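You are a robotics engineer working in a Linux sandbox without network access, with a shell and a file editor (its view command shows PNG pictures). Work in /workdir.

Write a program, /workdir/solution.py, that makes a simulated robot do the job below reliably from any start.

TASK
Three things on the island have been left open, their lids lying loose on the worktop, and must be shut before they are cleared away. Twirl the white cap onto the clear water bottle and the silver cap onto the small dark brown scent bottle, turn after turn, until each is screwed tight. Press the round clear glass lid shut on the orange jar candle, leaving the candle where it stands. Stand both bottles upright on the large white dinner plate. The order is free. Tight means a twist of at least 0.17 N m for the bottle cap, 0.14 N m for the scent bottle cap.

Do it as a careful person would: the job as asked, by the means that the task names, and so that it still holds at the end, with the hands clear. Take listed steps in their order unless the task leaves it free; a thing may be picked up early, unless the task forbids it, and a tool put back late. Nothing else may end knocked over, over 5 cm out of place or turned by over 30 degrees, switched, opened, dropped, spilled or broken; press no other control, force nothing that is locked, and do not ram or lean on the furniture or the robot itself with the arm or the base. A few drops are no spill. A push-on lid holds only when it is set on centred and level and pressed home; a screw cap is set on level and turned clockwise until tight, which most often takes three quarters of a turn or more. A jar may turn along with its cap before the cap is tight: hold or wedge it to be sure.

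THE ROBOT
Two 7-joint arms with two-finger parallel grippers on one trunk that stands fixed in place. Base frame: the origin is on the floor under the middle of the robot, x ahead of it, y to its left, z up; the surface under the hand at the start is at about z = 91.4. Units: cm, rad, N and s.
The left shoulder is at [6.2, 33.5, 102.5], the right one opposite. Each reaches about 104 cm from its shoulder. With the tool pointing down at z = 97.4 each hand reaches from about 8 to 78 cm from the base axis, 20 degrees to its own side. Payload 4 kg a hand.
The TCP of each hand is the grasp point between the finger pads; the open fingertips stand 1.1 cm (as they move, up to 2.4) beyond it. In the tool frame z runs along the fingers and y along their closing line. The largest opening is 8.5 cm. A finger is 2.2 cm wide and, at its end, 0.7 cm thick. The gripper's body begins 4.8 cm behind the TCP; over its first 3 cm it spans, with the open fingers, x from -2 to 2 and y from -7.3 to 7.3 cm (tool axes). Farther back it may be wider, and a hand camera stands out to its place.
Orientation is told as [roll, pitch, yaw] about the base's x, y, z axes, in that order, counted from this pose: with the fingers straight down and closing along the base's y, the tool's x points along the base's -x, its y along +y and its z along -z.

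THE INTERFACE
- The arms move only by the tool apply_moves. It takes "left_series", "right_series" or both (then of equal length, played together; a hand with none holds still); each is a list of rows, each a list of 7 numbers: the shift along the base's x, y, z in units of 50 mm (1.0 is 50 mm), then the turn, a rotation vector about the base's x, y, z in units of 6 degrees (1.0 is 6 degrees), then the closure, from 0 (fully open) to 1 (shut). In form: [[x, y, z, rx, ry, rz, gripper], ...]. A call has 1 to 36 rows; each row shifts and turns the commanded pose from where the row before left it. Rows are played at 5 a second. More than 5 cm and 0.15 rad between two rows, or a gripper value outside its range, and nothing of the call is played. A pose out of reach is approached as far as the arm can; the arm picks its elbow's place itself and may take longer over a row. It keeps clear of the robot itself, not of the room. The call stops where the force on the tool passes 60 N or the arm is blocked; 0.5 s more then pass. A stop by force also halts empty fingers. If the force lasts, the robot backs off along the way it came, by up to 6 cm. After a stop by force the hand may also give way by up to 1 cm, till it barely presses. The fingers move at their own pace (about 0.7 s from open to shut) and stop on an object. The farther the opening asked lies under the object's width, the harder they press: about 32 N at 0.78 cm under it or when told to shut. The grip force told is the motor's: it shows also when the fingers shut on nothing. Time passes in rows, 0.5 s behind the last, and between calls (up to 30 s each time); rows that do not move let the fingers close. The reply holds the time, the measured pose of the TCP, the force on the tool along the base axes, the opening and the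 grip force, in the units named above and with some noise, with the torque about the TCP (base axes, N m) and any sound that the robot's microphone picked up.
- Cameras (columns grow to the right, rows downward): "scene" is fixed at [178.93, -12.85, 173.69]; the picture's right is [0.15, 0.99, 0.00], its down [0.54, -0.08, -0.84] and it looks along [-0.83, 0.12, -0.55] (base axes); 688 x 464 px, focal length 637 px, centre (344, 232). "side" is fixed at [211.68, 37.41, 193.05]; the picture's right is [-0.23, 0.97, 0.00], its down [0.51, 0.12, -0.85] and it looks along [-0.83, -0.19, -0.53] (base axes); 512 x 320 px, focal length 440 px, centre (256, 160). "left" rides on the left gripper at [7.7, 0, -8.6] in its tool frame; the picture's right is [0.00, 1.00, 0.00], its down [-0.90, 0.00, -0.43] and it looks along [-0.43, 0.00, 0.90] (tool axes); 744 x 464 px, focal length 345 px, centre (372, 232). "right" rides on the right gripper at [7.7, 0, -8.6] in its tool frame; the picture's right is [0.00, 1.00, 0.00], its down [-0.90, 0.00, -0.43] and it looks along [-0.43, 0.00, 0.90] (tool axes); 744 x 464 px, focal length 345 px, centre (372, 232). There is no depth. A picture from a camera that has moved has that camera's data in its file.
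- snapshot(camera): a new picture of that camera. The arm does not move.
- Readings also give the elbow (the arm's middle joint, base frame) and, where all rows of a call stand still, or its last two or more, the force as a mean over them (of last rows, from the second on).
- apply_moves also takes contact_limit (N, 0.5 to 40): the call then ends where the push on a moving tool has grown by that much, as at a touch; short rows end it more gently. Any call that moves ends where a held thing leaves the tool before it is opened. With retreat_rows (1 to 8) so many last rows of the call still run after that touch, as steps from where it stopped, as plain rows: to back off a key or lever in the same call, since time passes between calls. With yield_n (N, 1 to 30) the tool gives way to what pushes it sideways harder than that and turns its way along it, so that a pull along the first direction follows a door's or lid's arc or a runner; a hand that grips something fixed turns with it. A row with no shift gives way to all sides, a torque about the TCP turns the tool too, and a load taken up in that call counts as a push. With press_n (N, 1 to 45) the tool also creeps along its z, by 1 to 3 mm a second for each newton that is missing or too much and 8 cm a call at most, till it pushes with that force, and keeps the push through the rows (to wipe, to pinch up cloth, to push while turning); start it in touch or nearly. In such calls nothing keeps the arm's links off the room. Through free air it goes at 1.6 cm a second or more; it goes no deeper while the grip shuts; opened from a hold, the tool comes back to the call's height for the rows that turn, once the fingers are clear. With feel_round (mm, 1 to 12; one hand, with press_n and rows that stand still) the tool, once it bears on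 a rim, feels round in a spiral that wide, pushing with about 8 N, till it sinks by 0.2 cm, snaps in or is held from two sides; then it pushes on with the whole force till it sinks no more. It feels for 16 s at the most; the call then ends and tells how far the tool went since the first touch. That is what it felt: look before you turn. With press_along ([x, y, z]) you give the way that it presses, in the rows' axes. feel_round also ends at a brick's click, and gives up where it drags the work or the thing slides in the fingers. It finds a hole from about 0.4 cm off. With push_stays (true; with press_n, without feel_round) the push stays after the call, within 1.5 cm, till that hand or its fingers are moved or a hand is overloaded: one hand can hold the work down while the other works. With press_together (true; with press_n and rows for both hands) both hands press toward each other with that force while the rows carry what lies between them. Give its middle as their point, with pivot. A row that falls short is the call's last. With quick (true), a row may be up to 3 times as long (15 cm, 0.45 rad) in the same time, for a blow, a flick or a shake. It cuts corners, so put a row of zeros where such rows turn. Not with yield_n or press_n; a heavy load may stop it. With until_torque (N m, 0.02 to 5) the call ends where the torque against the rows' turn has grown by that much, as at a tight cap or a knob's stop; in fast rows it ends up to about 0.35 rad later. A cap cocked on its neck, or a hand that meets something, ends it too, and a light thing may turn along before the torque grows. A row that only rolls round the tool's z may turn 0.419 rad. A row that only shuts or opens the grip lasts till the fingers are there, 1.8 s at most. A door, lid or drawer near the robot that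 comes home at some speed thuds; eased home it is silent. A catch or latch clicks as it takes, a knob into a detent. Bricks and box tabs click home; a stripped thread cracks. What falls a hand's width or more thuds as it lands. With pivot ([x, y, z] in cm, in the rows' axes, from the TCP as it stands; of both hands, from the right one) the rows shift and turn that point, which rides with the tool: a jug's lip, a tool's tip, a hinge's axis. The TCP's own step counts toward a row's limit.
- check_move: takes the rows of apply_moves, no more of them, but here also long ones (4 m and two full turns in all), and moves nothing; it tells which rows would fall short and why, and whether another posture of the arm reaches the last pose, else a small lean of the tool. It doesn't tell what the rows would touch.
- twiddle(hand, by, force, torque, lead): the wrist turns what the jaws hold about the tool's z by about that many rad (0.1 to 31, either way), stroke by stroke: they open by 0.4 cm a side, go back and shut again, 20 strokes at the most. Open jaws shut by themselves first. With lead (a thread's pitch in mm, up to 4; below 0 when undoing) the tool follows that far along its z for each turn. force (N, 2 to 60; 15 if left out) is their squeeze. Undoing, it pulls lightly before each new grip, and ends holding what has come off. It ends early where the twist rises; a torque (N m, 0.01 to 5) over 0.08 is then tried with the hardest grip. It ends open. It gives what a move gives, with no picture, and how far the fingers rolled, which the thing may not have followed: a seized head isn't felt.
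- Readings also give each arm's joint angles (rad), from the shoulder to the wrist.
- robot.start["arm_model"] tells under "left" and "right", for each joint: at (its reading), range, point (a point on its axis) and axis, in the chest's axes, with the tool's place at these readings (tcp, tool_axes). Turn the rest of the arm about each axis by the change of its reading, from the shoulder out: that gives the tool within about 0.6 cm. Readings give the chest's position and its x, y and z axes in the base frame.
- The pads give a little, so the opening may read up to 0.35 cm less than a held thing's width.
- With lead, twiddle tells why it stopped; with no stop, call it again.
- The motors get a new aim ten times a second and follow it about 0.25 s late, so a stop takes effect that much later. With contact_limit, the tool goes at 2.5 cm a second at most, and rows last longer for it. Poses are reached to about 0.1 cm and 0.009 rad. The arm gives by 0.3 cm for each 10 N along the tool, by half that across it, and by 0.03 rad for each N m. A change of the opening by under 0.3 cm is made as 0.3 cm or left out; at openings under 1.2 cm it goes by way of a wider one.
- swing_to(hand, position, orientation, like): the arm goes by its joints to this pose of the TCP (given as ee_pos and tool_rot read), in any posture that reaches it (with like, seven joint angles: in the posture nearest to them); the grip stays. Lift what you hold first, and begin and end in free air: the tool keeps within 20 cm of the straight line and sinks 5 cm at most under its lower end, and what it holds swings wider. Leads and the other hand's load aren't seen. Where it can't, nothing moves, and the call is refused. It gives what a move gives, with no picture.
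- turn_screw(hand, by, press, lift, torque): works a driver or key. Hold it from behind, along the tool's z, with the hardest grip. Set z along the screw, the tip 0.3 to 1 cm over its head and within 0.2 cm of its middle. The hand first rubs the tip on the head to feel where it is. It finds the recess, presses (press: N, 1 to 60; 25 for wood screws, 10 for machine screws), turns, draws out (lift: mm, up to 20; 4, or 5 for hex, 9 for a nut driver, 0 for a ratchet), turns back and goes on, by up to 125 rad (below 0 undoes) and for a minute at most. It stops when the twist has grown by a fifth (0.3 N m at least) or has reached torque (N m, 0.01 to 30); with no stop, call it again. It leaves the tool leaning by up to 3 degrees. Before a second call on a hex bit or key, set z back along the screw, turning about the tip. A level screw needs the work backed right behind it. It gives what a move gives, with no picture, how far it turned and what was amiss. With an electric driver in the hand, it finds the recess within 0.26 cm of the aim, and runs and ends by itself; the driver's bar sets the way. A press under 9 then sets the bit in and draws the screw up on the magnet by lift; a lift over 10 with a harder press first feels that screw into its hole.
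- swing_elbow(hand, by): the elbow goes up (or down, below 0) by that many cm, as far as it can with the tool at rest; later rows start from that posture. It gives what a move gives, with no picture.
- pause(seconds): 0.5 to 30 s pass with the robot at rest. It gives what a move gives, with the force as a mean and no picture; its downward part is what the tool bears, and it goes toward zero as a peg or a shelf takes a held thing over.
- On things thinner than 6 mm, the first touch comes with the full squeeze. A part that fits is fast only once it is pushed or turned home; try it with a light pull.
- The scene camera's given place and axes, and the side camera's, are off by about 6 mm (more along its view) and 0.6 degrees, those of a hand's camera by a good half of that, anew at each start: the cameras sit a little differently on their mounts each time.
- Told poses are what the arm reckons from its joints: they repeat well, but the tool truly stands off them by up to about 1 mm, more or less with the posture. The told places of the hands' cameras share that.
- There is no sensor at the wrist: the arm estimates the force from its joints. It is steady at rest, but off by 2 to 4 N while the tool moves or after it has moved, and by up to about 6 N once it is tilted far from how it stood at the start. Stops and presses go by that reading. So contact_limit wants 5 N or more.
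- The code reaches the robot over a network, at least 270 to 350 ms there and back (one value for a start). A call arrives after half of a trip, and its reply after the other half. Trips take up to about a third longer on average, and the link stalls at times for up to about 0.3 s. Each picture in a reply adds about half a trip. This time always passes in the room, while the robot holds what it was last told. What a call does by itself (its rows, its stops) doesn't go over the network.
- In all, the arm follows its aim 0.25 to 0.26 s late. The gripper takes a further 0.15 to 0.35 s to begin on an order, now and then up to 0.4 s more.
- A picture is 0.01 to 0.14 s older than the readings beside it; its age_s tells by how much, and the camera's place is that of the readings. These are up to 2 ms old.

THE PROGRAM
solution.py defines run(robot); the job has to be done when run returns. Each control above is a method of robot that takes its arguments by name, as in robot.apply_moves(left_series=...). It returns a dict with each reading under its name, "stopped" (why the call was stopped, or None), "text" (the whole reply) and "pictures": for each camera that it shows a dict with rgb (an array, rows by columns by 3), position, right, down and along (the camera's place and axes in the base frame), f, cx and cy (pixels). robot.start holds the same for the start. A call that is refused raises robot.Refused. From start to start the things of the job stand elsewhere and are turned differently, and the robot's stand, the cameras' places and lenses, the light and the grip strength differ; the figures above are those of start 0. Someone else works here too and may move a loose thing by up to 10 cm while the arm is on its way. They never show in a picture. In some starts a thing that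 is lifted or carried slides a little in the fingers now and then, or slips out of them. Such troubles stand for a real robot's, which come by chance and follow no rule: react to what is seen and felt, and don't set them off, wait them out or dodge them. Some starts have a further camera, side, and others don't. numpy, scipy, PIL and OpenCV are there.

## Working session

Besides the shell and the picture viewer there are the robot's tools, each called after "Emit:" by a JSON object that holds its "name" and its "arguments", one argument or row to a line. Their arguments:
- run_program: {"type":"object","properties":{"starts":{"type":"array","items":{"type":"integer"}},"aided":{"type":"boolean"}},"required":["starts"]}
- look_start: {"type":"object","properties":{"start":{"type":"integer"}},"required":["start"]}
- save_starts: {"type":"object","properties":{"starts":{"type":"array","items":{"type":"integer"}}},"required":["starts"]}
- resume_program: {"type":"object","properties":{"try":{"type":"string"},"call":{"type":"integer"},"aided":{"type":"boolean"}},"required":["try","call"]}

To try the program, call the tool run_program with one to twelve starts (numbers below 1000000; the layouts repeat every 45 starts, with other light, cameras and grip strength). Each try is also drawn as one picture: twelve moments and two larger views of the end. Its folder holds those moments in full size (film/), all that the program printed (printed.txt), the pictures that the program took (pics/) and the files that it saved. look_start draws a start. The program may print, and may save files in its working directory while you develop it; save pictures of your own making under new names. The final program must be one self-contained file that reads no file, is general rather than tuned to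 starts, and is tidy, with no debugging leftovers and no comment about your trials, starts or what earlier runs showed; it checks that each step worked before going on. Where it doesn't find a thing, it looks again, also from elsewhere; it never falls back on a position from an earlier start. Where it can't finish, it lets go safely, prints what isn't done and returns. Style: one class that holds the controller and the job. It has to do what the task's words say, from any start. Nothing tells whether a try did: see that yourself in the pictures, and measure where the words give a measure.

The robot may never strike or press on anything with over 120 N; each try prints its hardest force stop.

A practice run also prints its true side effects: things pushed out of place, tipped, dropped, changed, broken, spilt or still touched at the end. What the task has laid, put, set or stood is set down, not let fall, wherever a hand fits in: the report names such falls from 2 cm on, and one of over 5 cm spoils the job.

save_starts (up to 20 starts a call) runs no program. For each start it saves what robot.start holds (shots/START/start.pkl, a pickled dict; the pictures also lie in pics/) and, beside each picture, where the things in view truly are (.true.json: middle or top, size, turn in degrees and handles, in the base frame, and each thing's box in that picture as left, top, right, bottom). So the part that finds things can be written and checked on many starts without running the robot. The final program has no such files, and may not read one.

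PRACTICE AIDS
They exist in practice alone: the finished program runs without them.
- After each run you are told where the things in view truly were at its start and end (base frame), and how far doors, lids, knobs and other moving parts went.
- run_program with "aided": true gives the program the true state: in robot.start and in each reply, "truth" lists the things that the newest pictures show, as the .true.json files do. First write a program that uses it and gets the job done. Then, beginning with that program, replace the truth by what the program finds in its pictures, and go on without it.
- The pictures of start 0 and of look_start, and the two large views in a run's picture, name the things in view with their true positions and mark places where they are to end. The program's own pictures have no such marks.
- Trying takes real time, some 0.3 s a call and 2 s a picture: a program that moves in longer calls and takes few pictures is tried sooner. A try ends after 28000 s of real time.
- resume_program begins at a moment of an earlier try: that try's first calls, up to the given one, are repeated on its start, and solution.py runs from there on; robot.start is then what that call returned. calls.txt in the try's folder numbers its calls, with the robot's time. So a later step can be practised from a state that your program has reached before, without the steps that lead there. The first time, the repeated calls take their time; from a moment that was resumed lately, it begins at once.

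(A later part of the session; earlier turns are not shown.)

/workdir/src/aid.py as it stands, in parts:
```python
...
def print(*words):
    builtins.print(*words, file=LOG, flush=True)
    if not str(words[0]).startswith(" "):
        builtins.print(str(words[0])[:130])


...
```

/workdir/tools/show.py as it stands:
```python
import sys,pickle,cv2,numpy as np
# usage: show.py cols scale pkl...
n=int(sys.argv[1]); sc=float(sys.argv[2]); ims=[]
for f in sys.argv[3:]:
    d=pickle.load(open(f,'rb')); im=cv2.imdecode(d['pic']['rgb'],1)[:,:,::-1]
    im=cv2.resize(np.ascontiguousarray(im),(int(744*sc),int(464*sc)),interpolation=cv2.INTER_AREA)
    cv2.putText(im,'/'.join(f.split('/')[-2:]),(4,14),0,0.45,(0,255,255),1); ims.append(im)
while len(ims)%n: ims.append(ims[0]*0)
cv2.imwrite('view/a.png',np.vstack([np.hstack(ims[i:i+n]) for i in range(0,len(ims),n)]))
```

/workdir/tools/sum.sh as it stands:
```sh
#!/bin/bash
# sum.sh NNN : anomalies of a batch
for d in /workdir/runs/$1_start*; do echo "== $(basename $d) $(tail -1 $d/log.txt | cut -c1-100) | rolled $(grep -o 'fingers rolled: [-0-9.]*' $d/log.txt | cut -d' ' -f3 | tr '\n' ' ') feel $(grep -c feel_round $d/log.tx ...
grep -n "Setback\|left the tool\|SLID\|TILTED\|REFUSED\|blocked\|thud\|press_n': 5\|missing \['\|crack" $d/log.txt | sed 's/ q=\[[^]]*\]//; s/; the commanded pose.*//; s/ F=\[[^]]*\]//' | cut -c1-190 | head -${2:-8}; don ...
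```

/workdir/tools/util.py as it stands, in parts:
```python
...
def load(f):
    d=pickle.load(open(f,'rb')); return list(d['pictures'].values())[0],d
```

Emit:
{"name": "run_program", "arguments": {
  "starts": [26,27,28,29,30,31,32,33,34,37,38,39],
  "aided": true
}}

```text
start 26: the program ran to its end; ended at 429 s after 154 calls; force stops 0; side effects: none; picture: runs/016_start26/film.png
truly, at the start (base frame, cm): room scent bottle middle [56.7, 8.3, 97.6], turned -100.0 degrees; jar candle middle [83.3, -13.2, 97.1], turned -61.0 degrees; dinner plate middle [91.0, 13.7, 92.6], turned 145.0 degrees; water bottle middle [44.1, -3.2, 100.5], turned 96.0 degrees; scent bottle cap middle [47.0, 5.4, 92.2], turned -90.0 degrees; bottle cap middle [47.0, -34.6, 92.0], turned -90.0 degrees
truly, at the end (base frame, cm): room scent bottle middle [86.8, 13.9, 98.2], turned 121.0 degrees; jar candle middle [83.3, -13.2, 97.1], turned -61.0 degrees; dinner plate middle [91.0, 13.7, 92.6], turned 145.0 degrees; water bottle middle [94.6, 12.0, 101.2], turned 163.0 degrees; candle lid middle [83.3, -13.2, 102.7], turned -80.0 degrees; bottle cap middle [94.6, 12.0, 110.0], turned 106.0 degrees; scent bottle cap middle [86.8, 13.9, 103.9], turned 79.0 degrees
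truly, parts that move: spray button slides from 0 (shut) to 3 (open) mm: -0 at the start, -0 to -0 on the way, -0 at the end; spray head slides from 0 (shut) to 70 (open) mm: -0 at the start, -0 to -0 on the way, -0 at the end
The job is done.

start 27: the program ran to its end; ended at 432 s after 170 calls; force stops 0; side effects: none; picture: runs/016_start27/film.png
truly, at the start (base frame, cm): room scent bottle middle [70.9, -8.9, 97.6], turned -29.0 degrees; jar candle middle [93.6, -6.7, 97.1], turned 144.0 degrees; dinner plate middle [74.7, 17.3, 92.6], turned -175.0 degrees; water bottle middle [58.0, -13.8, 100.5], turned -161.0 degrees; scent bottle cap middle [55.7, 10.0, 92.2], turned -90.0 degrees; bottle cap middle [55.7, -30.0, 92.0], turned -90.0 degrees
truly, at the end (base frame, cm): room scent bottle middle [70.7, 17.6, 98.2], turned -160.0 degrees; jar candle middle [93.6, -6.7, 97.1], turned 144.0 degrees; dinner plate middle [74.7, 17.3, 92.6], turned -175.0 degrees; water bottle middle [78.2, 15.5, 101.2], turned -143.0 degrees; bottle cap middle [78.2, 15.5, 110.0], turned 57.0 degrees; candle lid middle [93.6, -6.7, 102.8], turned -75.0 degrees; scent bottle cap middle [70.7, 17.6, 103.9], turned -99.0 degrees
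truly, parts that move: spray button slides from 0 (shut) to 3 (open) mm: -0 at the start, -0 to -0 on the way, -0 at the end; spray head slides from 0 (shut) to 70 (open) mm: -0 at the start, -0 to -0 on the way, -0 at the end
The job is done.

start 28: the program ran to its end; ended at 378 s after 156 calls; force stops 0; side effects: none; picture: runs/016_start28/film.png
truly, at the start (base frame, cm): room scent bottle middle [41.0, -12.2, 97.6], turned 4.0 degrees; jar candle middle [86.0, -16.1, 97.1], turned 40.0 degrees; dinner plate middle [80.8, 14.2, 92.6], turned -87.0 degrees; water bottle middle [59.2, -9.5, 100.5], turned -97.0 degrees; scent bottle cap middle [41.7, 10.0, 92.2], turned -90.0 degrees; bottle cap middle [41.7, -30.0, 92.0], turned -90.0 degrees
truly, at the end (base frame, cm): room scent bottle middle [76.7, 14.5, 98.2], turned -54.0 degrees; jar candle middle [86.0, -16.1, 97.1], turned 40.0 degrees; dinner plate middle [80.8, 14.2, 92.6], turned -87.0 degrees; water bottle middle [84.5, 12.3, 101.2], turned -23.0 degrees; candle lid middle [86.0, -16.1, 102.8], turned -82.0 degrees; bottle cap middle [84.5, 12.3, 110.0], turned 90.0 degrees; scent bottle cap middle [76.7, 14.5, 103.9], turned -77.0 degrees
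truly, parts that move: spray button slides from 0 (shut) to 3 (open) mm: -0 at the start, -0 to -0 on the way, -0 at the end
The job is done.

start 29: the program ran to its end; ended at 490 s after 199 calls; force stops 0; side effects: none; picture: runs/016_start29/film.png
truly, at the start (base frame, cm): room scent bottle middle [46.2, 26.0, 97.6], turned 44.0 degrees; jar candle middle [74.6, -9.9, 97.1], turned 174.0 degrees; dinner plate middle [89.7, 21.2, 92.6], turned 131.0 degrees; water bottle middle [55.0, -29.1, 100.5], turned -169.0 degrees; scent bottle cap middle [47.0, 19.2, 92.2], turned -90.0 degrees; bottle cap middle [47.0, -20.8, 92.0], turned -90.0 degrees
truly, at the end (base frame, cm): room scent bottle middle [84.5, 21.0, 98.8], turned 171.0 degrees; jar candle middle [74.6, -9.9, 97.1], turned 174.0 degrees; dinner plate middle [89.7, 21.2, 92.6], turned 131.0 degrees; water bottle middle [92.6, 19.6, 101.2], turned -112.0 degrees; candle lid middle [74.6, -9.9, 102.8], turned -78.0 degrees
truly, parts that move: spray button slides from 0 (shut) to 3 (open) mm: -0 at the start, -0 to -0 on the way, -0 at the end; spray head slides from 0 (shut) to 70 (open) mm: -0 at the start, -0 to -0 on the way, -0 at the end
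Setback: the scent bottle has slid too far down in the fingers.
The job is done.

start 30: the program ran to its end; ended at 432 s after 167 calls; force stops 0; side effects: water bottle broken; picture: runs/016_start30/film.png
truly, at the start (base frame, cm): room scent bottle middle [48.9, 22.9, 97.6], turned 105.0 degrees; jar candle middle [95.5, -5.6, 97.1], turned -18.0 degrees; dinner plate middle [92.0, 20.1, 92.6], turned -105.0 degrees; water bottle middle [31.4, -18.3, 100.5], turned 83.0 degrees; scent bottle cap middle [47.4, 15.0, 92.2], turned -90.0 degrees; bottle cap middle [47.4, -25.0, 92.0], turned -90.0 degrees
truly, at the end (base frame, cm): room scent bottle middle [87.7, 19.9, 98.2], turned -9.0 degrees; jar candle middle [95.5, -5.6, 97.1], turned -18.0 degrees; dinner plate middle [92.0, 20.1, 92.6], turned -105.0 degrees; water bottle middle [95.3, 18.5, 101.2], turned 156.0 degrees; candle lid middle [95.5, -5.6, 102.7], turned -81.0 degrees
truly, parts that move: spray button slides from 0 (shut) to 3 (open) mm: -0 at the start, -0 to -0 on the way, -0 at the end; spray head slides from 0 (shut) to 70 (open) mm: -0 at the start, -0 to -0 on the way, -0 at the end
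The job is done.

start 31: the program ran to its end; ended at 408 s after 159 calls; force stops 0; side effects: none; picture: runs/016_start31/film.png
truly, at the start (base frame, cm): room scent bottle middle [36.0, 6.8, 97.6], turned 177.0 degrees; jar candle middle [73.4, 0.8, 97.1], turned 64.0 degrees; dinner plate middle [71.8, 28.0, 92.6], turned 174.0 degrees; water bottle middle [40.7, -29.7, 100.5], turned -87.0 degrees; scent bottle cap middle [47.0, 9.4, 92.2], turned -90.0 degrees; bottle cap middle [47.0, -30.6, 92.0], turned -90.0 degrees
truly, at the end (base frame, cm): room scent bottle middle [67.6, 27.8, 98.2], turned 136.0 degrees; jar candle middle [73.4, 0.8, 97.1], turned 64.0 degrees; dinner plate middle [71.8, 28.0, 92.6], turned 174.0 degrees; water bottle middle [75.1, 26.7, 101.2], turned -35.0 degrees; candle lid middle [73.4, 0.8, 102.7], turned -71.0 degrees; bottle cap middle [75.1, 26.7, 110.0], turned 65.0 degrees
truly, parts that move: spray button slides from 0 (shut) to 3 (open) mm: -0 at the start, -0 to -0 on the way, -0 at the end; spray head slides from 0 (shut) to 70 (open) mm: -0 at the start, -0 to -0 on the way, -0 at the end
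The job is done.

start 32: the program ran to its end; ended at 583 s after 229 calls; force stops 0; side effects: none; picture: runs/016_start32/film.png
truly, at the start (base frame, cm): room scent bottle middle [46.0, -2.7, 97.6], turned -70.0 degrees; jar candle middle [99.1, -11.0, 97.1], turned -155.0 degrees; dinner plate middle [99.5, 17.1, 92.6], turned -83.0 degrees; water bottle middle [43.4, -14.6, 100.5], turned -10.0 degrees; scent bottle cap middle [50.8, 10.0, 92.2], turned -90.0 degrees; bottle cap middle [50.8, -30.0, 92.0], turned -90.0 degrees
truly, at the end (base frame, cm): room scent bottle middle [95.5, 16.9, 98.2], turned -10.0 degrees; jar candle middle [99.1, -11.0, 97.1], turned -155.0 degrees; dinner plate middle [99.5, 17.1, 92.6], turned -83.0 degrees; water bottle middle [103.1, 15.3, 101.2], turned 39.0 degrees; candle lid middle [99.1, -11.0, 102.8], turned 18.0 degrees
truly, parts that move: spray button slides from 0 (shut) to 3 (open) mm: -0 at the start, -0 to -0 on the way, -0 at the end; spray head slides from 0 (shut) to 70 (open) mm: -0 at the start, -0 to -0 on the way, -0 at the end
Setback: the right hand did not arrive: stopped in row 12 (right hand): the held thing left the tool; the commanded pose is now th
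Setback: the right hand did not arrive: stopped in row 5 (right hand): the held thing left the tool; the commanded pose is now the
The job is done.

start 33: the program ran to its end; ended at 386 s after 157 calls; force stops 0; side effects: none; picture: runs/016_start33/film.png
truly, at the start (base frame, cm): room scent bottle middle [39.6, -19.6, 97.6], turned -95.0 degrees; jar candle middle [91.9, -20.4, 97.1], turned 115.0 degrees; dinner plate middle [72.0, 15.0, 92.6], turned -141.0 degrees; water bottle middle [48.6, -10.9, 100.5], turned -118.0 degrees; scent bottle cap middle [47.0, 8.4, 92.2], turned -90.0 degrees; bottle cap middle [47.0, -31.6, 92.0], turned -90.0 degrees
truly, at the end (base frame, cm): room scent bottle middle [68.0, 15.3, 98.2], turned -17.0 degrees; jar candle middle [91.9, -20.4, 97.1], turned 115.0 degrees; dinner plate middle [72.0, 15.0, 92.6], turned -141.0 degrees; water bottle middle [75.4, 12.8, 101.2], turned -94.0 degrees; bottle cap middle [75.4, 12.8, 110.0], turned 52.0 degrees; candle lid middle [91.9, -20.4, 102.7], turned -89.0 degrees; scent bottle cap middle [68.0, 15.3, 103.9], turned 17.0 degrees
truly, parts that move: spray button slides from 0 (shut) to 3 (open) mm: -0 at the start, -0 to -0 on the way, -0 at the end; spray head slides from 0 (shut) to 70 (open) mm: -0 at the start, -0 to -0 on the way, -0 at the end
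The job is done.

start 34: the program ran to its end; ended at 384 s after 152 calls; force stops 0; side effects: none; picture: runs/016_start34/film.png
truly, at the start (base frame, cm): room scent bottle middle [32.0, -6.3, 97.6], turned 87.0 degrees; jar candle middle [69.3, 1.6, 97.1], turned -2.0 degrees; dinner plate middle [49.2, 32.1, 92.6], turned -87.0 degrees; water bottle middle [44.6, -27.5, 100.5], turned 77.0 degrees; bottle cap middle [26.3, -20.0, 92.0], turned -90.0 degrees; scent bottle cap middle [26.3, 20.0, 92.2], turned -90.0 degrees
truly, at the end (base frame, cm): room scent bottle middle [45.3, 31.4, 98.2], turned 41.0 degrees; jar candle middle [69.3, 1.6, 97.1], turned -2.0 degrees; dinner plate middle [49.2, 32.1, 92.6], turned -87.0 degrees; water bottle middle [53.5, 30.7, 101.2], turned 129.0 degrees; candle lid middle [69.3, 1.6, 102.8], turned -73.0 degrees; scent bottle cap middle [45.3, 31.4, 103.9], turned -71.0 degrees; paper towel middle [93.7, -35.7, 107.1], its own corners [[100.0, -35.9, 93.9], [86.5, -33.8, 93.3], [95.5, -44.1, 116.3], [99.8, -35.8, 121.4]], 20% lying open; bottle cap middle [53.5, 30.7, 110.0], turned 26.0 degrees
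truly, parts that move: spray button slides from 0 (shut) to 3 (open) mm: -0 at the start, -0 to -0 on the way, -0 at the end; spray head slides from 0 (shut) to 70 (open) mm: -0 at the start, -0 to -0 on the way, -0 at the end; tap spout turns from 0 (shut) to 90 (open) degrees: -31.3 at the start, -31.3 to -31.3 on the way, -31.3 at the end
The job is done.

start 37: the program ran to its end; ended at 455 s after 174 calls; force stops 0; side effects: none; picture: runs/016_start37/film.png
truly, at the start (base frame, cm): room scent bottle middle [64.7, 12.3, 97.6], turned -9.0 degrees; jar candle middle [94.5, -20.3, 97.1], turned -83.0 degrees; dinner plate middle [94.6, 13.2, 92.6], turned -135.0 degrees; water bottle middle [53.1, -26.2, 100.5], turned 164.0 degrees; scent bottle cap middle [61.1, 20.0, 92.2], turned -90.0 degrees; bottle cap middle [61.1, -20.0, 92.0], turned -90.0 degrees
truly, at the end (base frame, cm): room scent bottle middle [90.5, 13.4, 98.2], turned -13.0 degrees; jar candle middle [94.5, -20.3, 97.1], turned -83.0 degrees; dinner plate middle [94.6, 13.2, 92.6], turned -135.0 degrees; water bottle middle [98.3, 11.3, 101.2], turned 177.0 degrees; candle lid middle [94.5, -20.3, 102.7], turned -94.0 degrees; paper towel middle [93.7, -35.7, 107.1], its own corners [[100.0, -35.9, 93.9], [86.5, -33.8, 93.3], [95.5, -44.1, 116.3], [99.8, -35.8, 121.4]], 20% lying open; scent bottle cap middle [90.5, 13.4, 103.9], turned -105.0 degrees; bottle cap middle [98.3, 11.3, 110.0], turned 8.0 degrees
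truly, parts that move: spray button slides from 0 (shut) to 3 (open) mm: -0 at the start, -0 to -0 on the way, -0 at the end; spray head slides from 0 (shut) to 70 (open) mm: -0 at the start, -0 to -0 on the way, -0 at the end; tap spout turns from 0 (shut) to 90 (open) degrees: -31.3 at the start, -31.3 to -31.3 on the way, -31.3 at the end
Setback: the water bottle is not where it was.
The job is done.

start 38: the program ran to its end; ended at 464 s after 185 calls; force stops 0; side effects: none; picture: runs/016_start38/film.png
truly, at the start (base frame, cm): room scent bottle middle [41.1, 5.8, 97.6], turned -32.0 degrees; jar candle middle [89.2, -6.4, 97.1], turned -108.0 degrees; dinner plate middle [91.0, 31.6, 92.6], turned -25.0 degrees; water bottle middle [68.1, -20.0, 100.5], turned 23.0 degrees; scent bottle cap middle [52.0, 13.1, 92.2], turned -90.0 degrees; bottle cap middle [52.0, -26.9, 92.0], turned -90.0 degrees
truly, at the end (base frame, cm): room scent bottle middle [87.0, 30.9, 98.2], turned 177.0 degrees; jar candle middle [89.2, -6.4, 97.1], turned -108.0 degrees; dinner plate middle [91.0, 31.6, 92.6], turned -25.0 degrees; water bottle middle [95.2, 30.4, 101.2], turned 43.0 degrees; candle lid middle [89.2, -6.4, 102.7], turned -82.0 degrees
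truly, parts that move: spray button slides from 0 (shut) to 3 (open) mm: -0 at the start, -0 to -0 on the way, -0 at the end; spray head slides from 0 (shut) to 70 (open) mm: -0 at the start, -0 to -0 on the way, -0 at the end
The job is done.

start 39: the program ran to its end; ended at 159 s after 66 calls; force stops 0; side effects: none; picture: runs/016_start39/film.png
truly, at the start (base frame, cm): room scent bottle middle [36.7, -6.2, 97.6], turned 49.0 degrees; jar candle middle [60.1, -1.7, 97.1], turned -15.0 degrees; dinner plate middle [59.2, 29.2, 92.6], turned -108.0 degrees; water bottle middle [36.6, -20.2, 100.5], turned -80.0 degrees; scent bottle cap middle [28.5, 15.0, 92.2], turned -90.0 degrees; bottle cap middle [28.5, -25.0, 92.0], turned -90.0 degrees
truly, at the end (base frame, cm): room scent bottle middle [36.7, -6.2, 97.6], turned 49.0 degrees; jar candle middle [60.1, -1.7, 97.1], turned -15.0 degrees; dinner plate middle [59.2, 29.2, 92.6], turned -108.0 degrees; water bottle middle [36.6, -20.2, 100.5], turned -80.0 degrees; bottle cap middle [28.5, -25.0, 92.0], turned -90.0 degrees
truly, parts that move: spray button slides from 0 (shut) to 3 (open) mm: -0 at the start, -0 to -0 on the way, -0 at the end; spray head slides from 0 (shut) to 70 (open) mm: -0 at the start, -0 to -0 on the way, -0 at the end
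Setback: the right hand does not hold the water bottle as it should.
Setback: the right hand does not hold the water bottle as it should.
Setback: the right hand does not hold the water bottle as it should.
Not done: the water bottle is not shut; the scent bottle is not shut; the jar candle is not shut; the water bottle is not on the p
```

```bash
cd /workdir; tools/sum.sh 016
```

```text
== 016_start26 The job is done. | rolled 4.363 4.922  feel 2 surveys 2
== 016_start27 The job is done. | rolled 4.817 4.712  feel 1 surveys 2
== 016_start28 The job is done. | rolled 4.363 4.712  feel 1 surveys 2
== 016_start29 The job is done. | rolled 4.538 4.712  feel 1 surveys 3
53:   TILTED water bottle [75.9, 7.4, 107.2] 8
54:   TILTED white cap [77.1, 7.3, 115.9] 8
55:   TILTED water bottle [75.9, 7.4, 107.2] 8
56:   TILTED white cap [77.1, 7.3, 115.9] 8
59:   TILTED water bottle [93.9, 19.5, 107.3] 8
60:   TILTED white cap [95.1, 19.4, 116.0] 8
61:   TILTED water bottle [93.9, 19.5, 107.2] 8
62:   TILTED white cap [95.1, 19.4, 116.0] 8
== 016_start30 The job is done. | rolled 4.381 4.538  feel 1 surveys 2
22:  #19 t=66 take/fly r  p=[47.34, -24.91, 124.3] w=8.51 gf=0 heard: crack (8s)
96:   SLID scent bottle 0.64
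97:   SLID scent bottle 0.64
100:   SLID scent bottle 0.78
101:   SLID scent bottle 0.78
== 016_start31 The job is done. | rolled 4.643 4.52  feel 2 surveys 2
== 016_start32 The job is done. | rolled 4.643 4.712  feel 1 surveys 4
120:  #132 t=369 set_lid_on/carry r  p=[82.64, -19.19, 104.23] w=0.00 gf=25 stopped in row 12 (right hand): the held thing left the tool
121:Setback: the right hand did not arrive: stopped in row 12 (right hand): the held thing left the tool
154:  #164 t=441 set_lid_on/carry r  p=[76.76, -17.12, 101.23] w=0.00 gf=24 stopped in row 5 (right hand): the held thing left the tool
155:Setback: the right hand did not arrive: stopped in row 5 (right hand): the held thing left the tool
== 016_start33 The job is done. | rolled 4.538 4.363  feel 2 surveys 2
== 016_start34 The job is done. | rolled 4.363 4.608  feel 1 surveys 2
== 016_start37 The job is done. | rolled 4.363 4.712  feel 1 surveys 3
44:Setback: the water bottle is not where it was.
== 016_start38 The job is done. | rolled 4.817 4.346  feel 0 surveys 2
== 016_start39 Not done: the water bottle is not shut; the scent bottle is not shut; the jar candle is not shut; th | rolled  feel 0 surveys 3
22:Setback: the right hand does not hold the water bottle as it should.
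48:Setback: the right hand does not hold the water bottle as it should.
75:Setback: the right hand does not hold the water bottle as it should.
```

```bash
cd /workdir; c() { sed 's/ q=\[[^]]*\]//; s/; the commanded pose.*//' | cut -c1-200; }; sed -n 14,36p runs/016_start30/log.txt | c; echo; sed -n 14,26p runs/016_start39/log.txt | c; echo; sed -n 38,46p runs/016_start37/log.txt | c; echo; grep -h "shut_on" runs/01[456]*/log.txt runs/01[45]*/printed.txt | grep -o "w=5\.[0-9]* gf=[0-9]*" | sort | tr '\n' ';'
```

```text
   missing [] 17s
  #10 t=45 fly/swing r  p=[29.23, -60.57, 128.45] w=8.51 gf=0 F=[1.3, -0.6, 2.2]  (26s)
  #11 t=55 fly/swing l  p=[31.12, -10.47, 124.41] w=8.51 gf=0 F=[-0.7, -2.0, 0.7]  (15s)
  #14 t=58 cap_bottle/take l  p=[30.97, -10.4, 99.62] w=8.51 gf=0 F=[-0.6, -1.0, -1.1]  (4s)
   saw water bottle [31.2, -18.4, 91.4] s=0.68 err=[-0.15, -0.1, 0.0]
  #16 t=61 cap_bottle/take l  p=[31.22, -18.51, 98.2] w=8.51 gf=0 F=[-0.8, 0.4, 1.9]  (3s)
  #17 t=62 take/settle l  p=[31.3, -18.36, 98.16] w=8.51 gf=0 F=[-0.9, -0.2, 2.4]  (2s)
  #18 t=64 shut_on/set_jaws l  p=[31.29, -18.34, 98.18] w=5.48 gf=26 F=[-1.1, -0.2, 3.6]  (3s)
  #19 t=66 take/fly r  p=[47.34, -24.91, 124.3] w=8.51 gf=0 F=[1.5, -0.8, 1.0] heard: crack (8s)
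  #20 t=68 take/set_jaws r  p=[47.39, -25.05, 124.32] w=4.92 gf=0 F=[1.3, -0.3, 1.3]  (4s)
  #23 t=71 cap_bottle/take r  p=[47.25, -24.99, 97.47] w=4.92 gf=0 F=[0.9, -0.3, 2.0]  (7s)
   saw white cap [47.5, -25.0, 91.4] s=1.21 err=[0.15, -0.05, 0.0]
  #25 t=74 cap_bottle/take r  p=[47.57, -25.06, 94.03] w=4.92 gf=0 F=[0.4, -0.1, 2.4]  (4s)
  #26 t=76 shut_on/set_jaws r  p=[47.55, -25.06, 94.05] w=3.14 gf=37 F=[0.4, -0.1, 2.4]  (6s)
  #27 t=80 cap_bottle/carry r  p=[28.74, -19.83, 115.2] w=3.14 gf=36 F=[1.5, -0.8, 0.4]  (15s)
   slide white cap -0.04 err [0.14, 0.08, 0.09]
   saw water bottle [31.3, -18.4, 91.4] s=0.81 err=[-0.03, 0.07, -0.0]
  #29 t=83 set_cap_on/carry r  p=[31.19, -18.44, 112.81] w=3.14 gf=36 F=[1.1, -1.4, 1.5]  (7s)
  #30 t=84 set_cap_on/settle r  p=[31.29, -18.48, 112.82] w=3.14 gf=37 F=[0.8, -0.8, 1.1]  (4s)
  #31 t=86 set_cap_on/lower r {'contact_limit': 6.0} p=[31.34, -18.41, 111.67] w=3.14 gf=36 F=[1.3, -0.3, 1.7] stopped in row 9 (right hand): touch (8s)
  #32 t=116 cap_bottle/twirl r {'by': 12.0, 'torque': 0.32, 'lead': 3.0} p=[31.18, -18.4, 111.51] w=4.72 gf=0 F=[0.2, 0.4, 0.3] fingers rolled: 4.381; strokes: 4; stopped: the twist at the wrist rose 
  #33 t=117 shut_a_bottle/cap_bottle r  p=[31.11, -18.42, 115.51] w=4.72 gf=0 F=[1.2, -1.3, -0.4]  (4s)
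  #34 t=119 fly/rise r  p=[31.12, -18.43, 124.38] w=4.72 gf=0 F=[1.2, 0.2, -1.0]  (3s)

   missing [] 17s
  #10 t=43 take/fly r  p=[36.65, -20.29, 124.24] w=8.53 gf=0 F=[0.1, 0.7, 0.6]  (23s)
  #11 t=45 take/set_jaws r  p=[36.65, -20.29, 124.22] w=5.92 gf=0 F=[0.0, 0.9, 0.6]  (2s)
  #14 t=47 move/take r  p=[36.49, -20.4, 113.91] w=5.92 gf=0 F=[0.4, 0.2, 1.6]  (2s)
   saw water bottle [36.7, -20.3, 91.4] s=1.12 err=[0.1, -0.1, 0.0]
  #16 t=50 move/take r  p=[36.74, -20.25, 110.52] w=5.92 gf=0 F=[0.4, 0.0, 0.4]  (2s)
  #17 t=50 take/settle r  p=[36.72, -20.33, 110.39] w=5.92 gf=0 F=[0.4, 0.9, 0.7]  (2s)
  #18 t=53 shut_on/set_jaws r  p=[36.71, -20.33, 110.42] w=2.39 gf=26 F=[0.3, 1.1, 0.6]  (5s)
Setback: the right hand does not hold the water bottle as it should.
  #19 t=54 let_go/set_jaws r  p=[36.71, -20.33, 110.43] w=5.88 gf=0 F=[0.4, 1.0, 0.6]  (3s)
  #20 t=55 put_down/let_go r  p=[36.69, -20.37, 113.95] w=5.88 gf=0 F=[1.1, 0.8, 0.3]  (2s)
  #21 t=57 clear_hands/rise r  p=[36.71, -20.31, 124.29] w=5.88 gf=0 F=[-0.3, 0.3, 1.3]  (2s)
  #22 t=61 fly/swing r  p=[29.11, -60.68, 128.34] w=5.88 gf=0 F=[0.3, 0.9, 0.9]  (6s)

  #37 t=127 deliver/carry l  p=[97.97, 11.48, 108.75] w=5.35 gf=37 F=[-1.1, 3.6, -1.1]  (8s)
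   slide water bottle 0.00 err [-0.33, 0.19, 0.13]
  #40 t=136 touch_down/lower l {'contact_limit': 6.0} p=[98.05, 11.48, 98.82] w=5.35 gf=36 F=[-0.2, 2.3, 1.3] stopped in row 32 (left hand): touch (17s)
  #41 t=137 let_go/set_jaws l  p=[98.05, 11.48, 98.8] w=8.52 gf=0 F=[0.0, 2.3, 0.7]  (3s)
  #42 t=139 deliver/let_go l  p=[91.15, 15.68, 100.26] w=8.52 gf=0 F=[0.0, 3.8, -1.5]  (3s)
   saw water bottle [98.1, 11.6, 92.0] s=0.41 err=[-0.25, 0.27, 0.0]
Setback: the water bottle is not where it was.
  #44 t=141 _run_code/clear_hands l  p=[88.64, 17.19, 100.87] w=8.52 gf=0 F=[-0.4, 1.7, 0.9]  (2s)
  #45 t=144 clear_hands/rise l  p=[88.59, 17.17, 124.28] w=8.52 gf=0 F=[-0.5, 3.3, -2.5]  (3s)

w=5.28 gf=33;w=5.32 gf=21;w=5.36 gf=35;w=5.40 gf=27;w=5.40 gf=31;w=5.40 gf=34;w=5.43 gf=32;w=5.47 gf=25;w=5.47 gf=33;w=5.48 gf=26;w=5.49 gf=20;w=5.51 gf=24;w=5.55 gf=25;w=5.55 gf=26;w=5.55 gf=27;w=5.56 gf=29;w=5.57 gf=28;w=5.60 gf=24;w=5.60 gf=28;w=5.60 gf=28;w=5.62 gf=25;w=5.63 gf=28;w=5.63 gf=30;w=5.63 gf=30;w=5.64 gf=25;w=5.64 gf=29;w=5.64 gf=31;w=5.64 gf=31;w=5.68 gf=18;w=5.68 gf=20;w=5.68 gf=21;w=5.71 gf=24;w=5.72 gf=21;w=5.73 gf=20;w=5.75 gf=19;w=5.75 gf=20;w=5.75 gf=25;w=5.76 gf=20;w=5.76 gf=22;w=5.80 gf=20;
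```

```bash
cd /workdir; c() { sed 's/ q=\[[^]]*\]//; s/; the commanded pose.*//' | cut -c1-200; }; sed -n 44,68p runs/016_start29/log.txt | grep -v TILTED | c; echo ...; sed -n '/slid too far/,$p' runs/016_start29/log.txt | grep -v "fly\|survey\|mounts" | c | sed -n '1,32p'; tail -7 runs/016_start29/log.txt | c
```

```text
   saw water bottle [50.8, -8.9, 91.4] s=1.27 err=[0.12, 0.07, 0.02]
  #46 t=105 set_cap_on/carry r  p=[50.96, -8.94, 112.7] w=3.16 gf=20 F=[0.3, 0.2, -0.4]  (5s)
  #47 t=106 set_cap_on/settle r  p=[50.9, -8.83, 112.74] w=3.16 gf=21 F=[0.0, -0.2, -0.5]  (2s)
  #48 t=109 set_cap_on/lower r {'contact_limit': 6.0} p=[50.88, -8.89, 111.56] w=3.16 gf=20 F=[1.5, 0.5, 1.8] stopped in row 9 (right hand): touch (6s)
  #49 t=138 cap_bottle/twirl r {'by': 12.0, 'torque': 0.32, 'lead': 3.0} p=[50.72, -8.92, 111.38] w=4.76 gf=0 F=[1.1, -0.1, 0.0] fingers rolled: 4.538; strokes: 4; stopped: the twist at the wrist rose
  #50 t=139 shut_a_bottle/cap_bottle r  p=[50.7, -8.95, 115.35] w=4.76 gf=0 F=[-0.5, -0.3, -1.4]  (4s)
  #51 t=141 fly/rise r  p=[50.69, -8.93, 124.39] w=4.76 gf=0 F=[0.7, -0.8, -0.2]  (4s)
  #52 t=145 fly/swing r  p=[29.12, -60.57, 128.44] w=4.76 gf=0 F=[-0.1, 0.7, 0.0]  (12s)
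  #53 t=150 deliver/carry l  p=[75.28, 7.54, 104.85] w=5.59 gf=20 F=[-1.2, 0.7, -0.3]  (14s)
   slide water bottle 0.30 err [-0.62, 0.08, 0.17]
  #56 t=154 deliver/carry l  p=[93.29, 19.6, 104.9] w=5.59 gf=20 F=[0.8, 0.7, -0.7]  (15s)
   slide water bottle 0.00 err [-0.58, 0.06, 0.22]
  #59 t=160 touch_down/lower l {'contact_limit': 6.0} p=[93.29, 19.6, 98.98] w=5.59 gf=20 F=[2.0, -0.1, 0.9] stopped in row 21 (left hand): touch (17s)
  #60 t=162 let_go/set_jaws l  p=[93.28, 19.59, 98.93] w=8.52 gf=0 F=[1.4, 0.2, -0.2]  (4s)
  #61 t=163 deliver/let_go l  p=[89.29, 20.2, 100.5] w=8.52 gf=0 F=[-0.1, 1.0, -2.0]  (4s)
   saw water bottle [92.5, 19.7, 92.0] s=1.19 err=[-0.12, 0.1, 0.0]
  #63 t=166 deliver/rise l  p=[89.32, 20.29, 124.34] w=8.52 gf=0 F=[-0.4, 1.5, -1.3]  (3s)
...
Setback: the scent bottle has slid too far down in the fingers.
  #110 t=297 clear_hands/put_down r  p=[66.62, 18.64, 103.68] w=7.16 gf=21 F=[2.5, -3.0, -1.7]  (4s)
  #111 t=300 touch_down/lower r {'contact_limit': 6.0} p=[66.65, 18.79, 100.24] w=7.16 gf=21 F=[2.5, -3.2, 0.7] stopped in row 14 (right hand): touch (7s)
  #112 t=302 let_go/set_jaws r  p=[66.65, 18.79, 100.23] w=8.52 gf=0 F=[2.3, -3.5, 0.8]  (3s)
  #113 t=305 put_down/let_go r  p=[60.5, 13.59, 101.58] w=8.52 gf=0 F=[3.4, -2.9, 0.9]  (6s)
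  #114 t=307 clear_hands/rise r  p=[60.52, 13.65, 124.46] w=8.52 gf=0 F=[1.2, -3.8, -0.2]  (6s)
   found dinner plate [89.6, 21.2, 91.4] s=1.10 err=[-0.1, -0.05, 0.0]
   found jar candle [74.5, -10.0, 91.4] s=1.26 err=[-0.1, -0.05, 0.0]
   found scent bottle [66.3, 18.8, 91.4] s=1.45 err=[-0.1, 0.05, 0.0] yaw err -1
   found water bottle [92.6, 19.6, 92.0] s=1.36 err=[0.0, 0.0, 0.0]
   found glass lid [74.9, -25.0, 91.4] s=1.13 err=[-0.1, 0.05, 0.0]
   missing [] 10s
  #128 t=358 take/set_jaws l  p=[60.89, 24.61, 124.4] w=7.45 gf=0 F=[1.9, -0.4, 0.2]  (6s)
  #131 t=362 move/take l  p=[60.81, 24.58, 98.39] w=7.45 gf=0 F=[0.1, 0.6, -1.8]  (8s)
   saw scent bottle [66.7, 18.6, 91.4] s=1.19 err=[0.25, -0.15, 0.0] yaw err -3
  #133 t=364 move/take l  p=[66.72, 18.59, 97.06] w=7.45 gf=0 F=[-1.2, -0.2, -2.2]  (5s)
  #134 t=365 take/settle l  p=[66.69, 18.55, 96.91] w=7.45 gf=0 F=[-2.1, 0.2, -0.9]  (2s)
  #135 t=367 shut_on/set_jaws l  p=[66.68, 18.54, 96.91] w=4.49 gf=22 F=[-2.1, 0.1, -1.1]  (4s)
  #136 t=369 deliver/carry l  p=[69.95, 19.32, 103.47] w=4.49 gf=22 F=[-0.4, 1.1, -3.0]  (5s)
   slide scent bottle 0.00 err [0.24, -0.19, -0.04]
  #139 t=372 deliver/carry l  p=[85.04, 21.69, 103.61] w=4.35 gf=19 F=[0.4, -1.0, -1.8]  (8s)
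   TILTED scent bottle [84.3, 21.5, 99.7] 11
   SLID scent bottle 5.3
   TILTED silver cap [85.3, 21.9, 105.2] 11
   TILTED scent bottle [84.3, 21.5, 99.7] 11
   SLID scent bottle 5.3
   TILTED silver cap [85.3, 21.9, 105.3] 11
   slide scent bottle 0.00 err [0.74, 0.19, 5.3]
  #142 t=376 touch_down/lower l {'contact_limit': 6.0} p=[85.19, 21.74, 102.89] w=4.32 gf=19 F=[0.7, 0.1, -1.6] stopped in row 6 (left hand): touch (6s)
  #143 t=377 touch_down/lower l {'contact_limit': 6.0} p=[85.18, 21.71, 102.9] w=4.32 gf=19 F=[1.3, 0.2, -0.8] stopped in row 4 (left hand): touch (3s)
  #144 t=379 let_go/set_jaws l  p=[85.11, 21.65, 102.92] w=7.48 gf=0 F=[0.1, -0.6, -0.2]  (4s)
  #145 t=381 deliver/let_go l  p=[77.12, 22.72, 104.41] w=7.48 gf=0 F=[0.8, -0.3, -0.3]  (6s)
   mounts {'left': [-0.19, -0.34, -0.03, 0.21, 0.25, -0.03], 'right': [-0.13, -0.12, 0.15, 0.02, 0.49, 0.02], 'scene': [-0.03, -0.02, -0.73, -0.61, -0.08, -0.09]}
   found dinner plate [89.6, 21.2, 91.4] s=0.98 err=[-0.1, -0.05, 0.0]
   found jar candle [74.5, -10.0, 91.4] s=1.11 err=[-0.1, -0.1, 0.0]
   found scent bottle [85.9, 21.4, 92.0] s=0.73 err=[1.35, 0.35, 0.1] yaw err 4
   found water bottle [92.6, 19.6, 92.0] s=1.35 err=[-0.05, 0.0, 0.0]
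   missing [] 9s
The job is done.
```

```bash
cd /workdir; python - <<'EOF'
import pickle, numpy as np, glob, re, os
for run in sorted(glob.glob('runs/01[456]_start*')):
    out=[]; full=[]
    for f in sorted(glob.glob(run+'/s_*.pkl')):
        if 'scene' in f or 'survey' in f: continue
        d=pickle.load(open(f,'rb'))
        for h,l in d['held'].items():
            if l and l[0]=='water bottle' and l[1]>5: out.append("%.2f/%.0f"%(d['state'][h+'_opening'],d['state'][h+'_finger_force']))
            if l and l[0] in('scent bottle',): full.append(d['state'][h+'_finger_force'])
    print(run[5:], 'scent gf %.0f'%np.mean(full) if full else '', ' '.join(out))
EOF
python tools/show.py 3 0.66 runs/016_start30/s_015*.pkl runs/016_start30/s_021*.pkl runs/016_start30/s_022*.pkl runs/016_start30/s_028*.pkl runs/016_start30/s_03[6-9]*.pkl
```

```text
014_start2 scent gf 40 5.32/26 5.32/26 5.32/26 5.28/25 5.32/31 5.28/26
014_start3 scent gf 23 5.72/22 5.72/21 5.72/21 5.72/21 5.64/20 5.64/20
014_start4 scent gf 21 5.80/20 5.80/21 5.80/21 5.75/20 5.75/20
014_start5 scent gf 35 5.48/32 5.48/32 5.48/32 5.36/36 5.36/36
014_start7 scent gf 35 5.47/31 5.47/31 5.47/31 5.47/31 5.47/24 5.47/24
014_start8 scent gf 37 5.47/32 5.40/33 5.36/33 5.36/33 5.36/33 5.36/32 5.36/32
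015_start11 scent gf 31 5.55/23 5.52/23 5.52/22 5.49/19 5.49/19
015_start12 scent gf 38 5.44/31 5.36/34 5.36/34 5.36/34 5.28/32 5.28/25
015_start13 scent gf 26 5.71/24 5.75/25 5.75/25 5.75/25 5.64/22 5.64/22
015_start15 scent gf 28 5.62/24 5.59/23 5.48/25 5.44/24 5.44/24
015_start16 scent gf 33 5.49/20 5.49/20 5.49/20 5.49/20 5.49/20
015_start17 scent gf 29 5.57/30 5.52/31 5.52/30 5.49/29 5.49/29
015_start19 scent gf 20 5.75/19 5.75/20 5.75/20 5.75/20 5.63/18 5.63/18
015_start21 scent gf 34 5.36/21 5.32/21 5.32/22 5.32/21 5.32/20 5.32/21
015_start23 scent gf 28 5.64/25 5.64/24 5.60/24 5.44/24 5.44/25
015_start24 scent gf 22 5.73/20 5.73/19 5.73/20 5.68/20 5.68/19
015_start25 scent gf 37 5.44/23 5.44/24 5.44/23 5.44/24 5.44/25
015_start8 scent gf 37 5.47/32 5.36/32 5.36/32 5.36/32 5.33/31 5.33/31
016_start26 scent gf 25 5.63/21 5.63/21 5.63/21 5.63/20 5.63/20
016_start27 scent gf 35 5.44/30 5.40/30 5.40/30 5.40/30 5.32/22 5.32/22
016_start28 scent gf 22 5.72/20 5.72/20 5.72/20 5.76/20 5.76/20
016_start29 scent gf 21 5.68/19 5.68/18 5.68/18 5.68/18 5.59/20 5.59/20
016_start30 scent gf 38 5.28/25 5.28/25 5.28/24 5.28/25 5.28/25
016_start31 scent gf 35 5.55/26 5.55/26 5.55/26 5.52/26 5.52/22 5.52/22 5.52/22
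016_start32 scent gf 29 5.41/25 5.41/24 5.41/24 5.36/23 5.36/23
016_start33 scent gf 41 5.43/25 5.43/25 5.43/25 5.43/26 5.43/25
016_start34 scent gf 31 5.45/20 5.45/20 5.45/20 5.45/21 5.45/20
016_start37 scent gf 35 5.47/33 5.47/33 5.47/33 5.35/37 5.35/37
016_start38 scent gf 35 5.60/28 5.56/29 5.56/29 5.56/29 5.47/27 5.47/27
016_start39  
```

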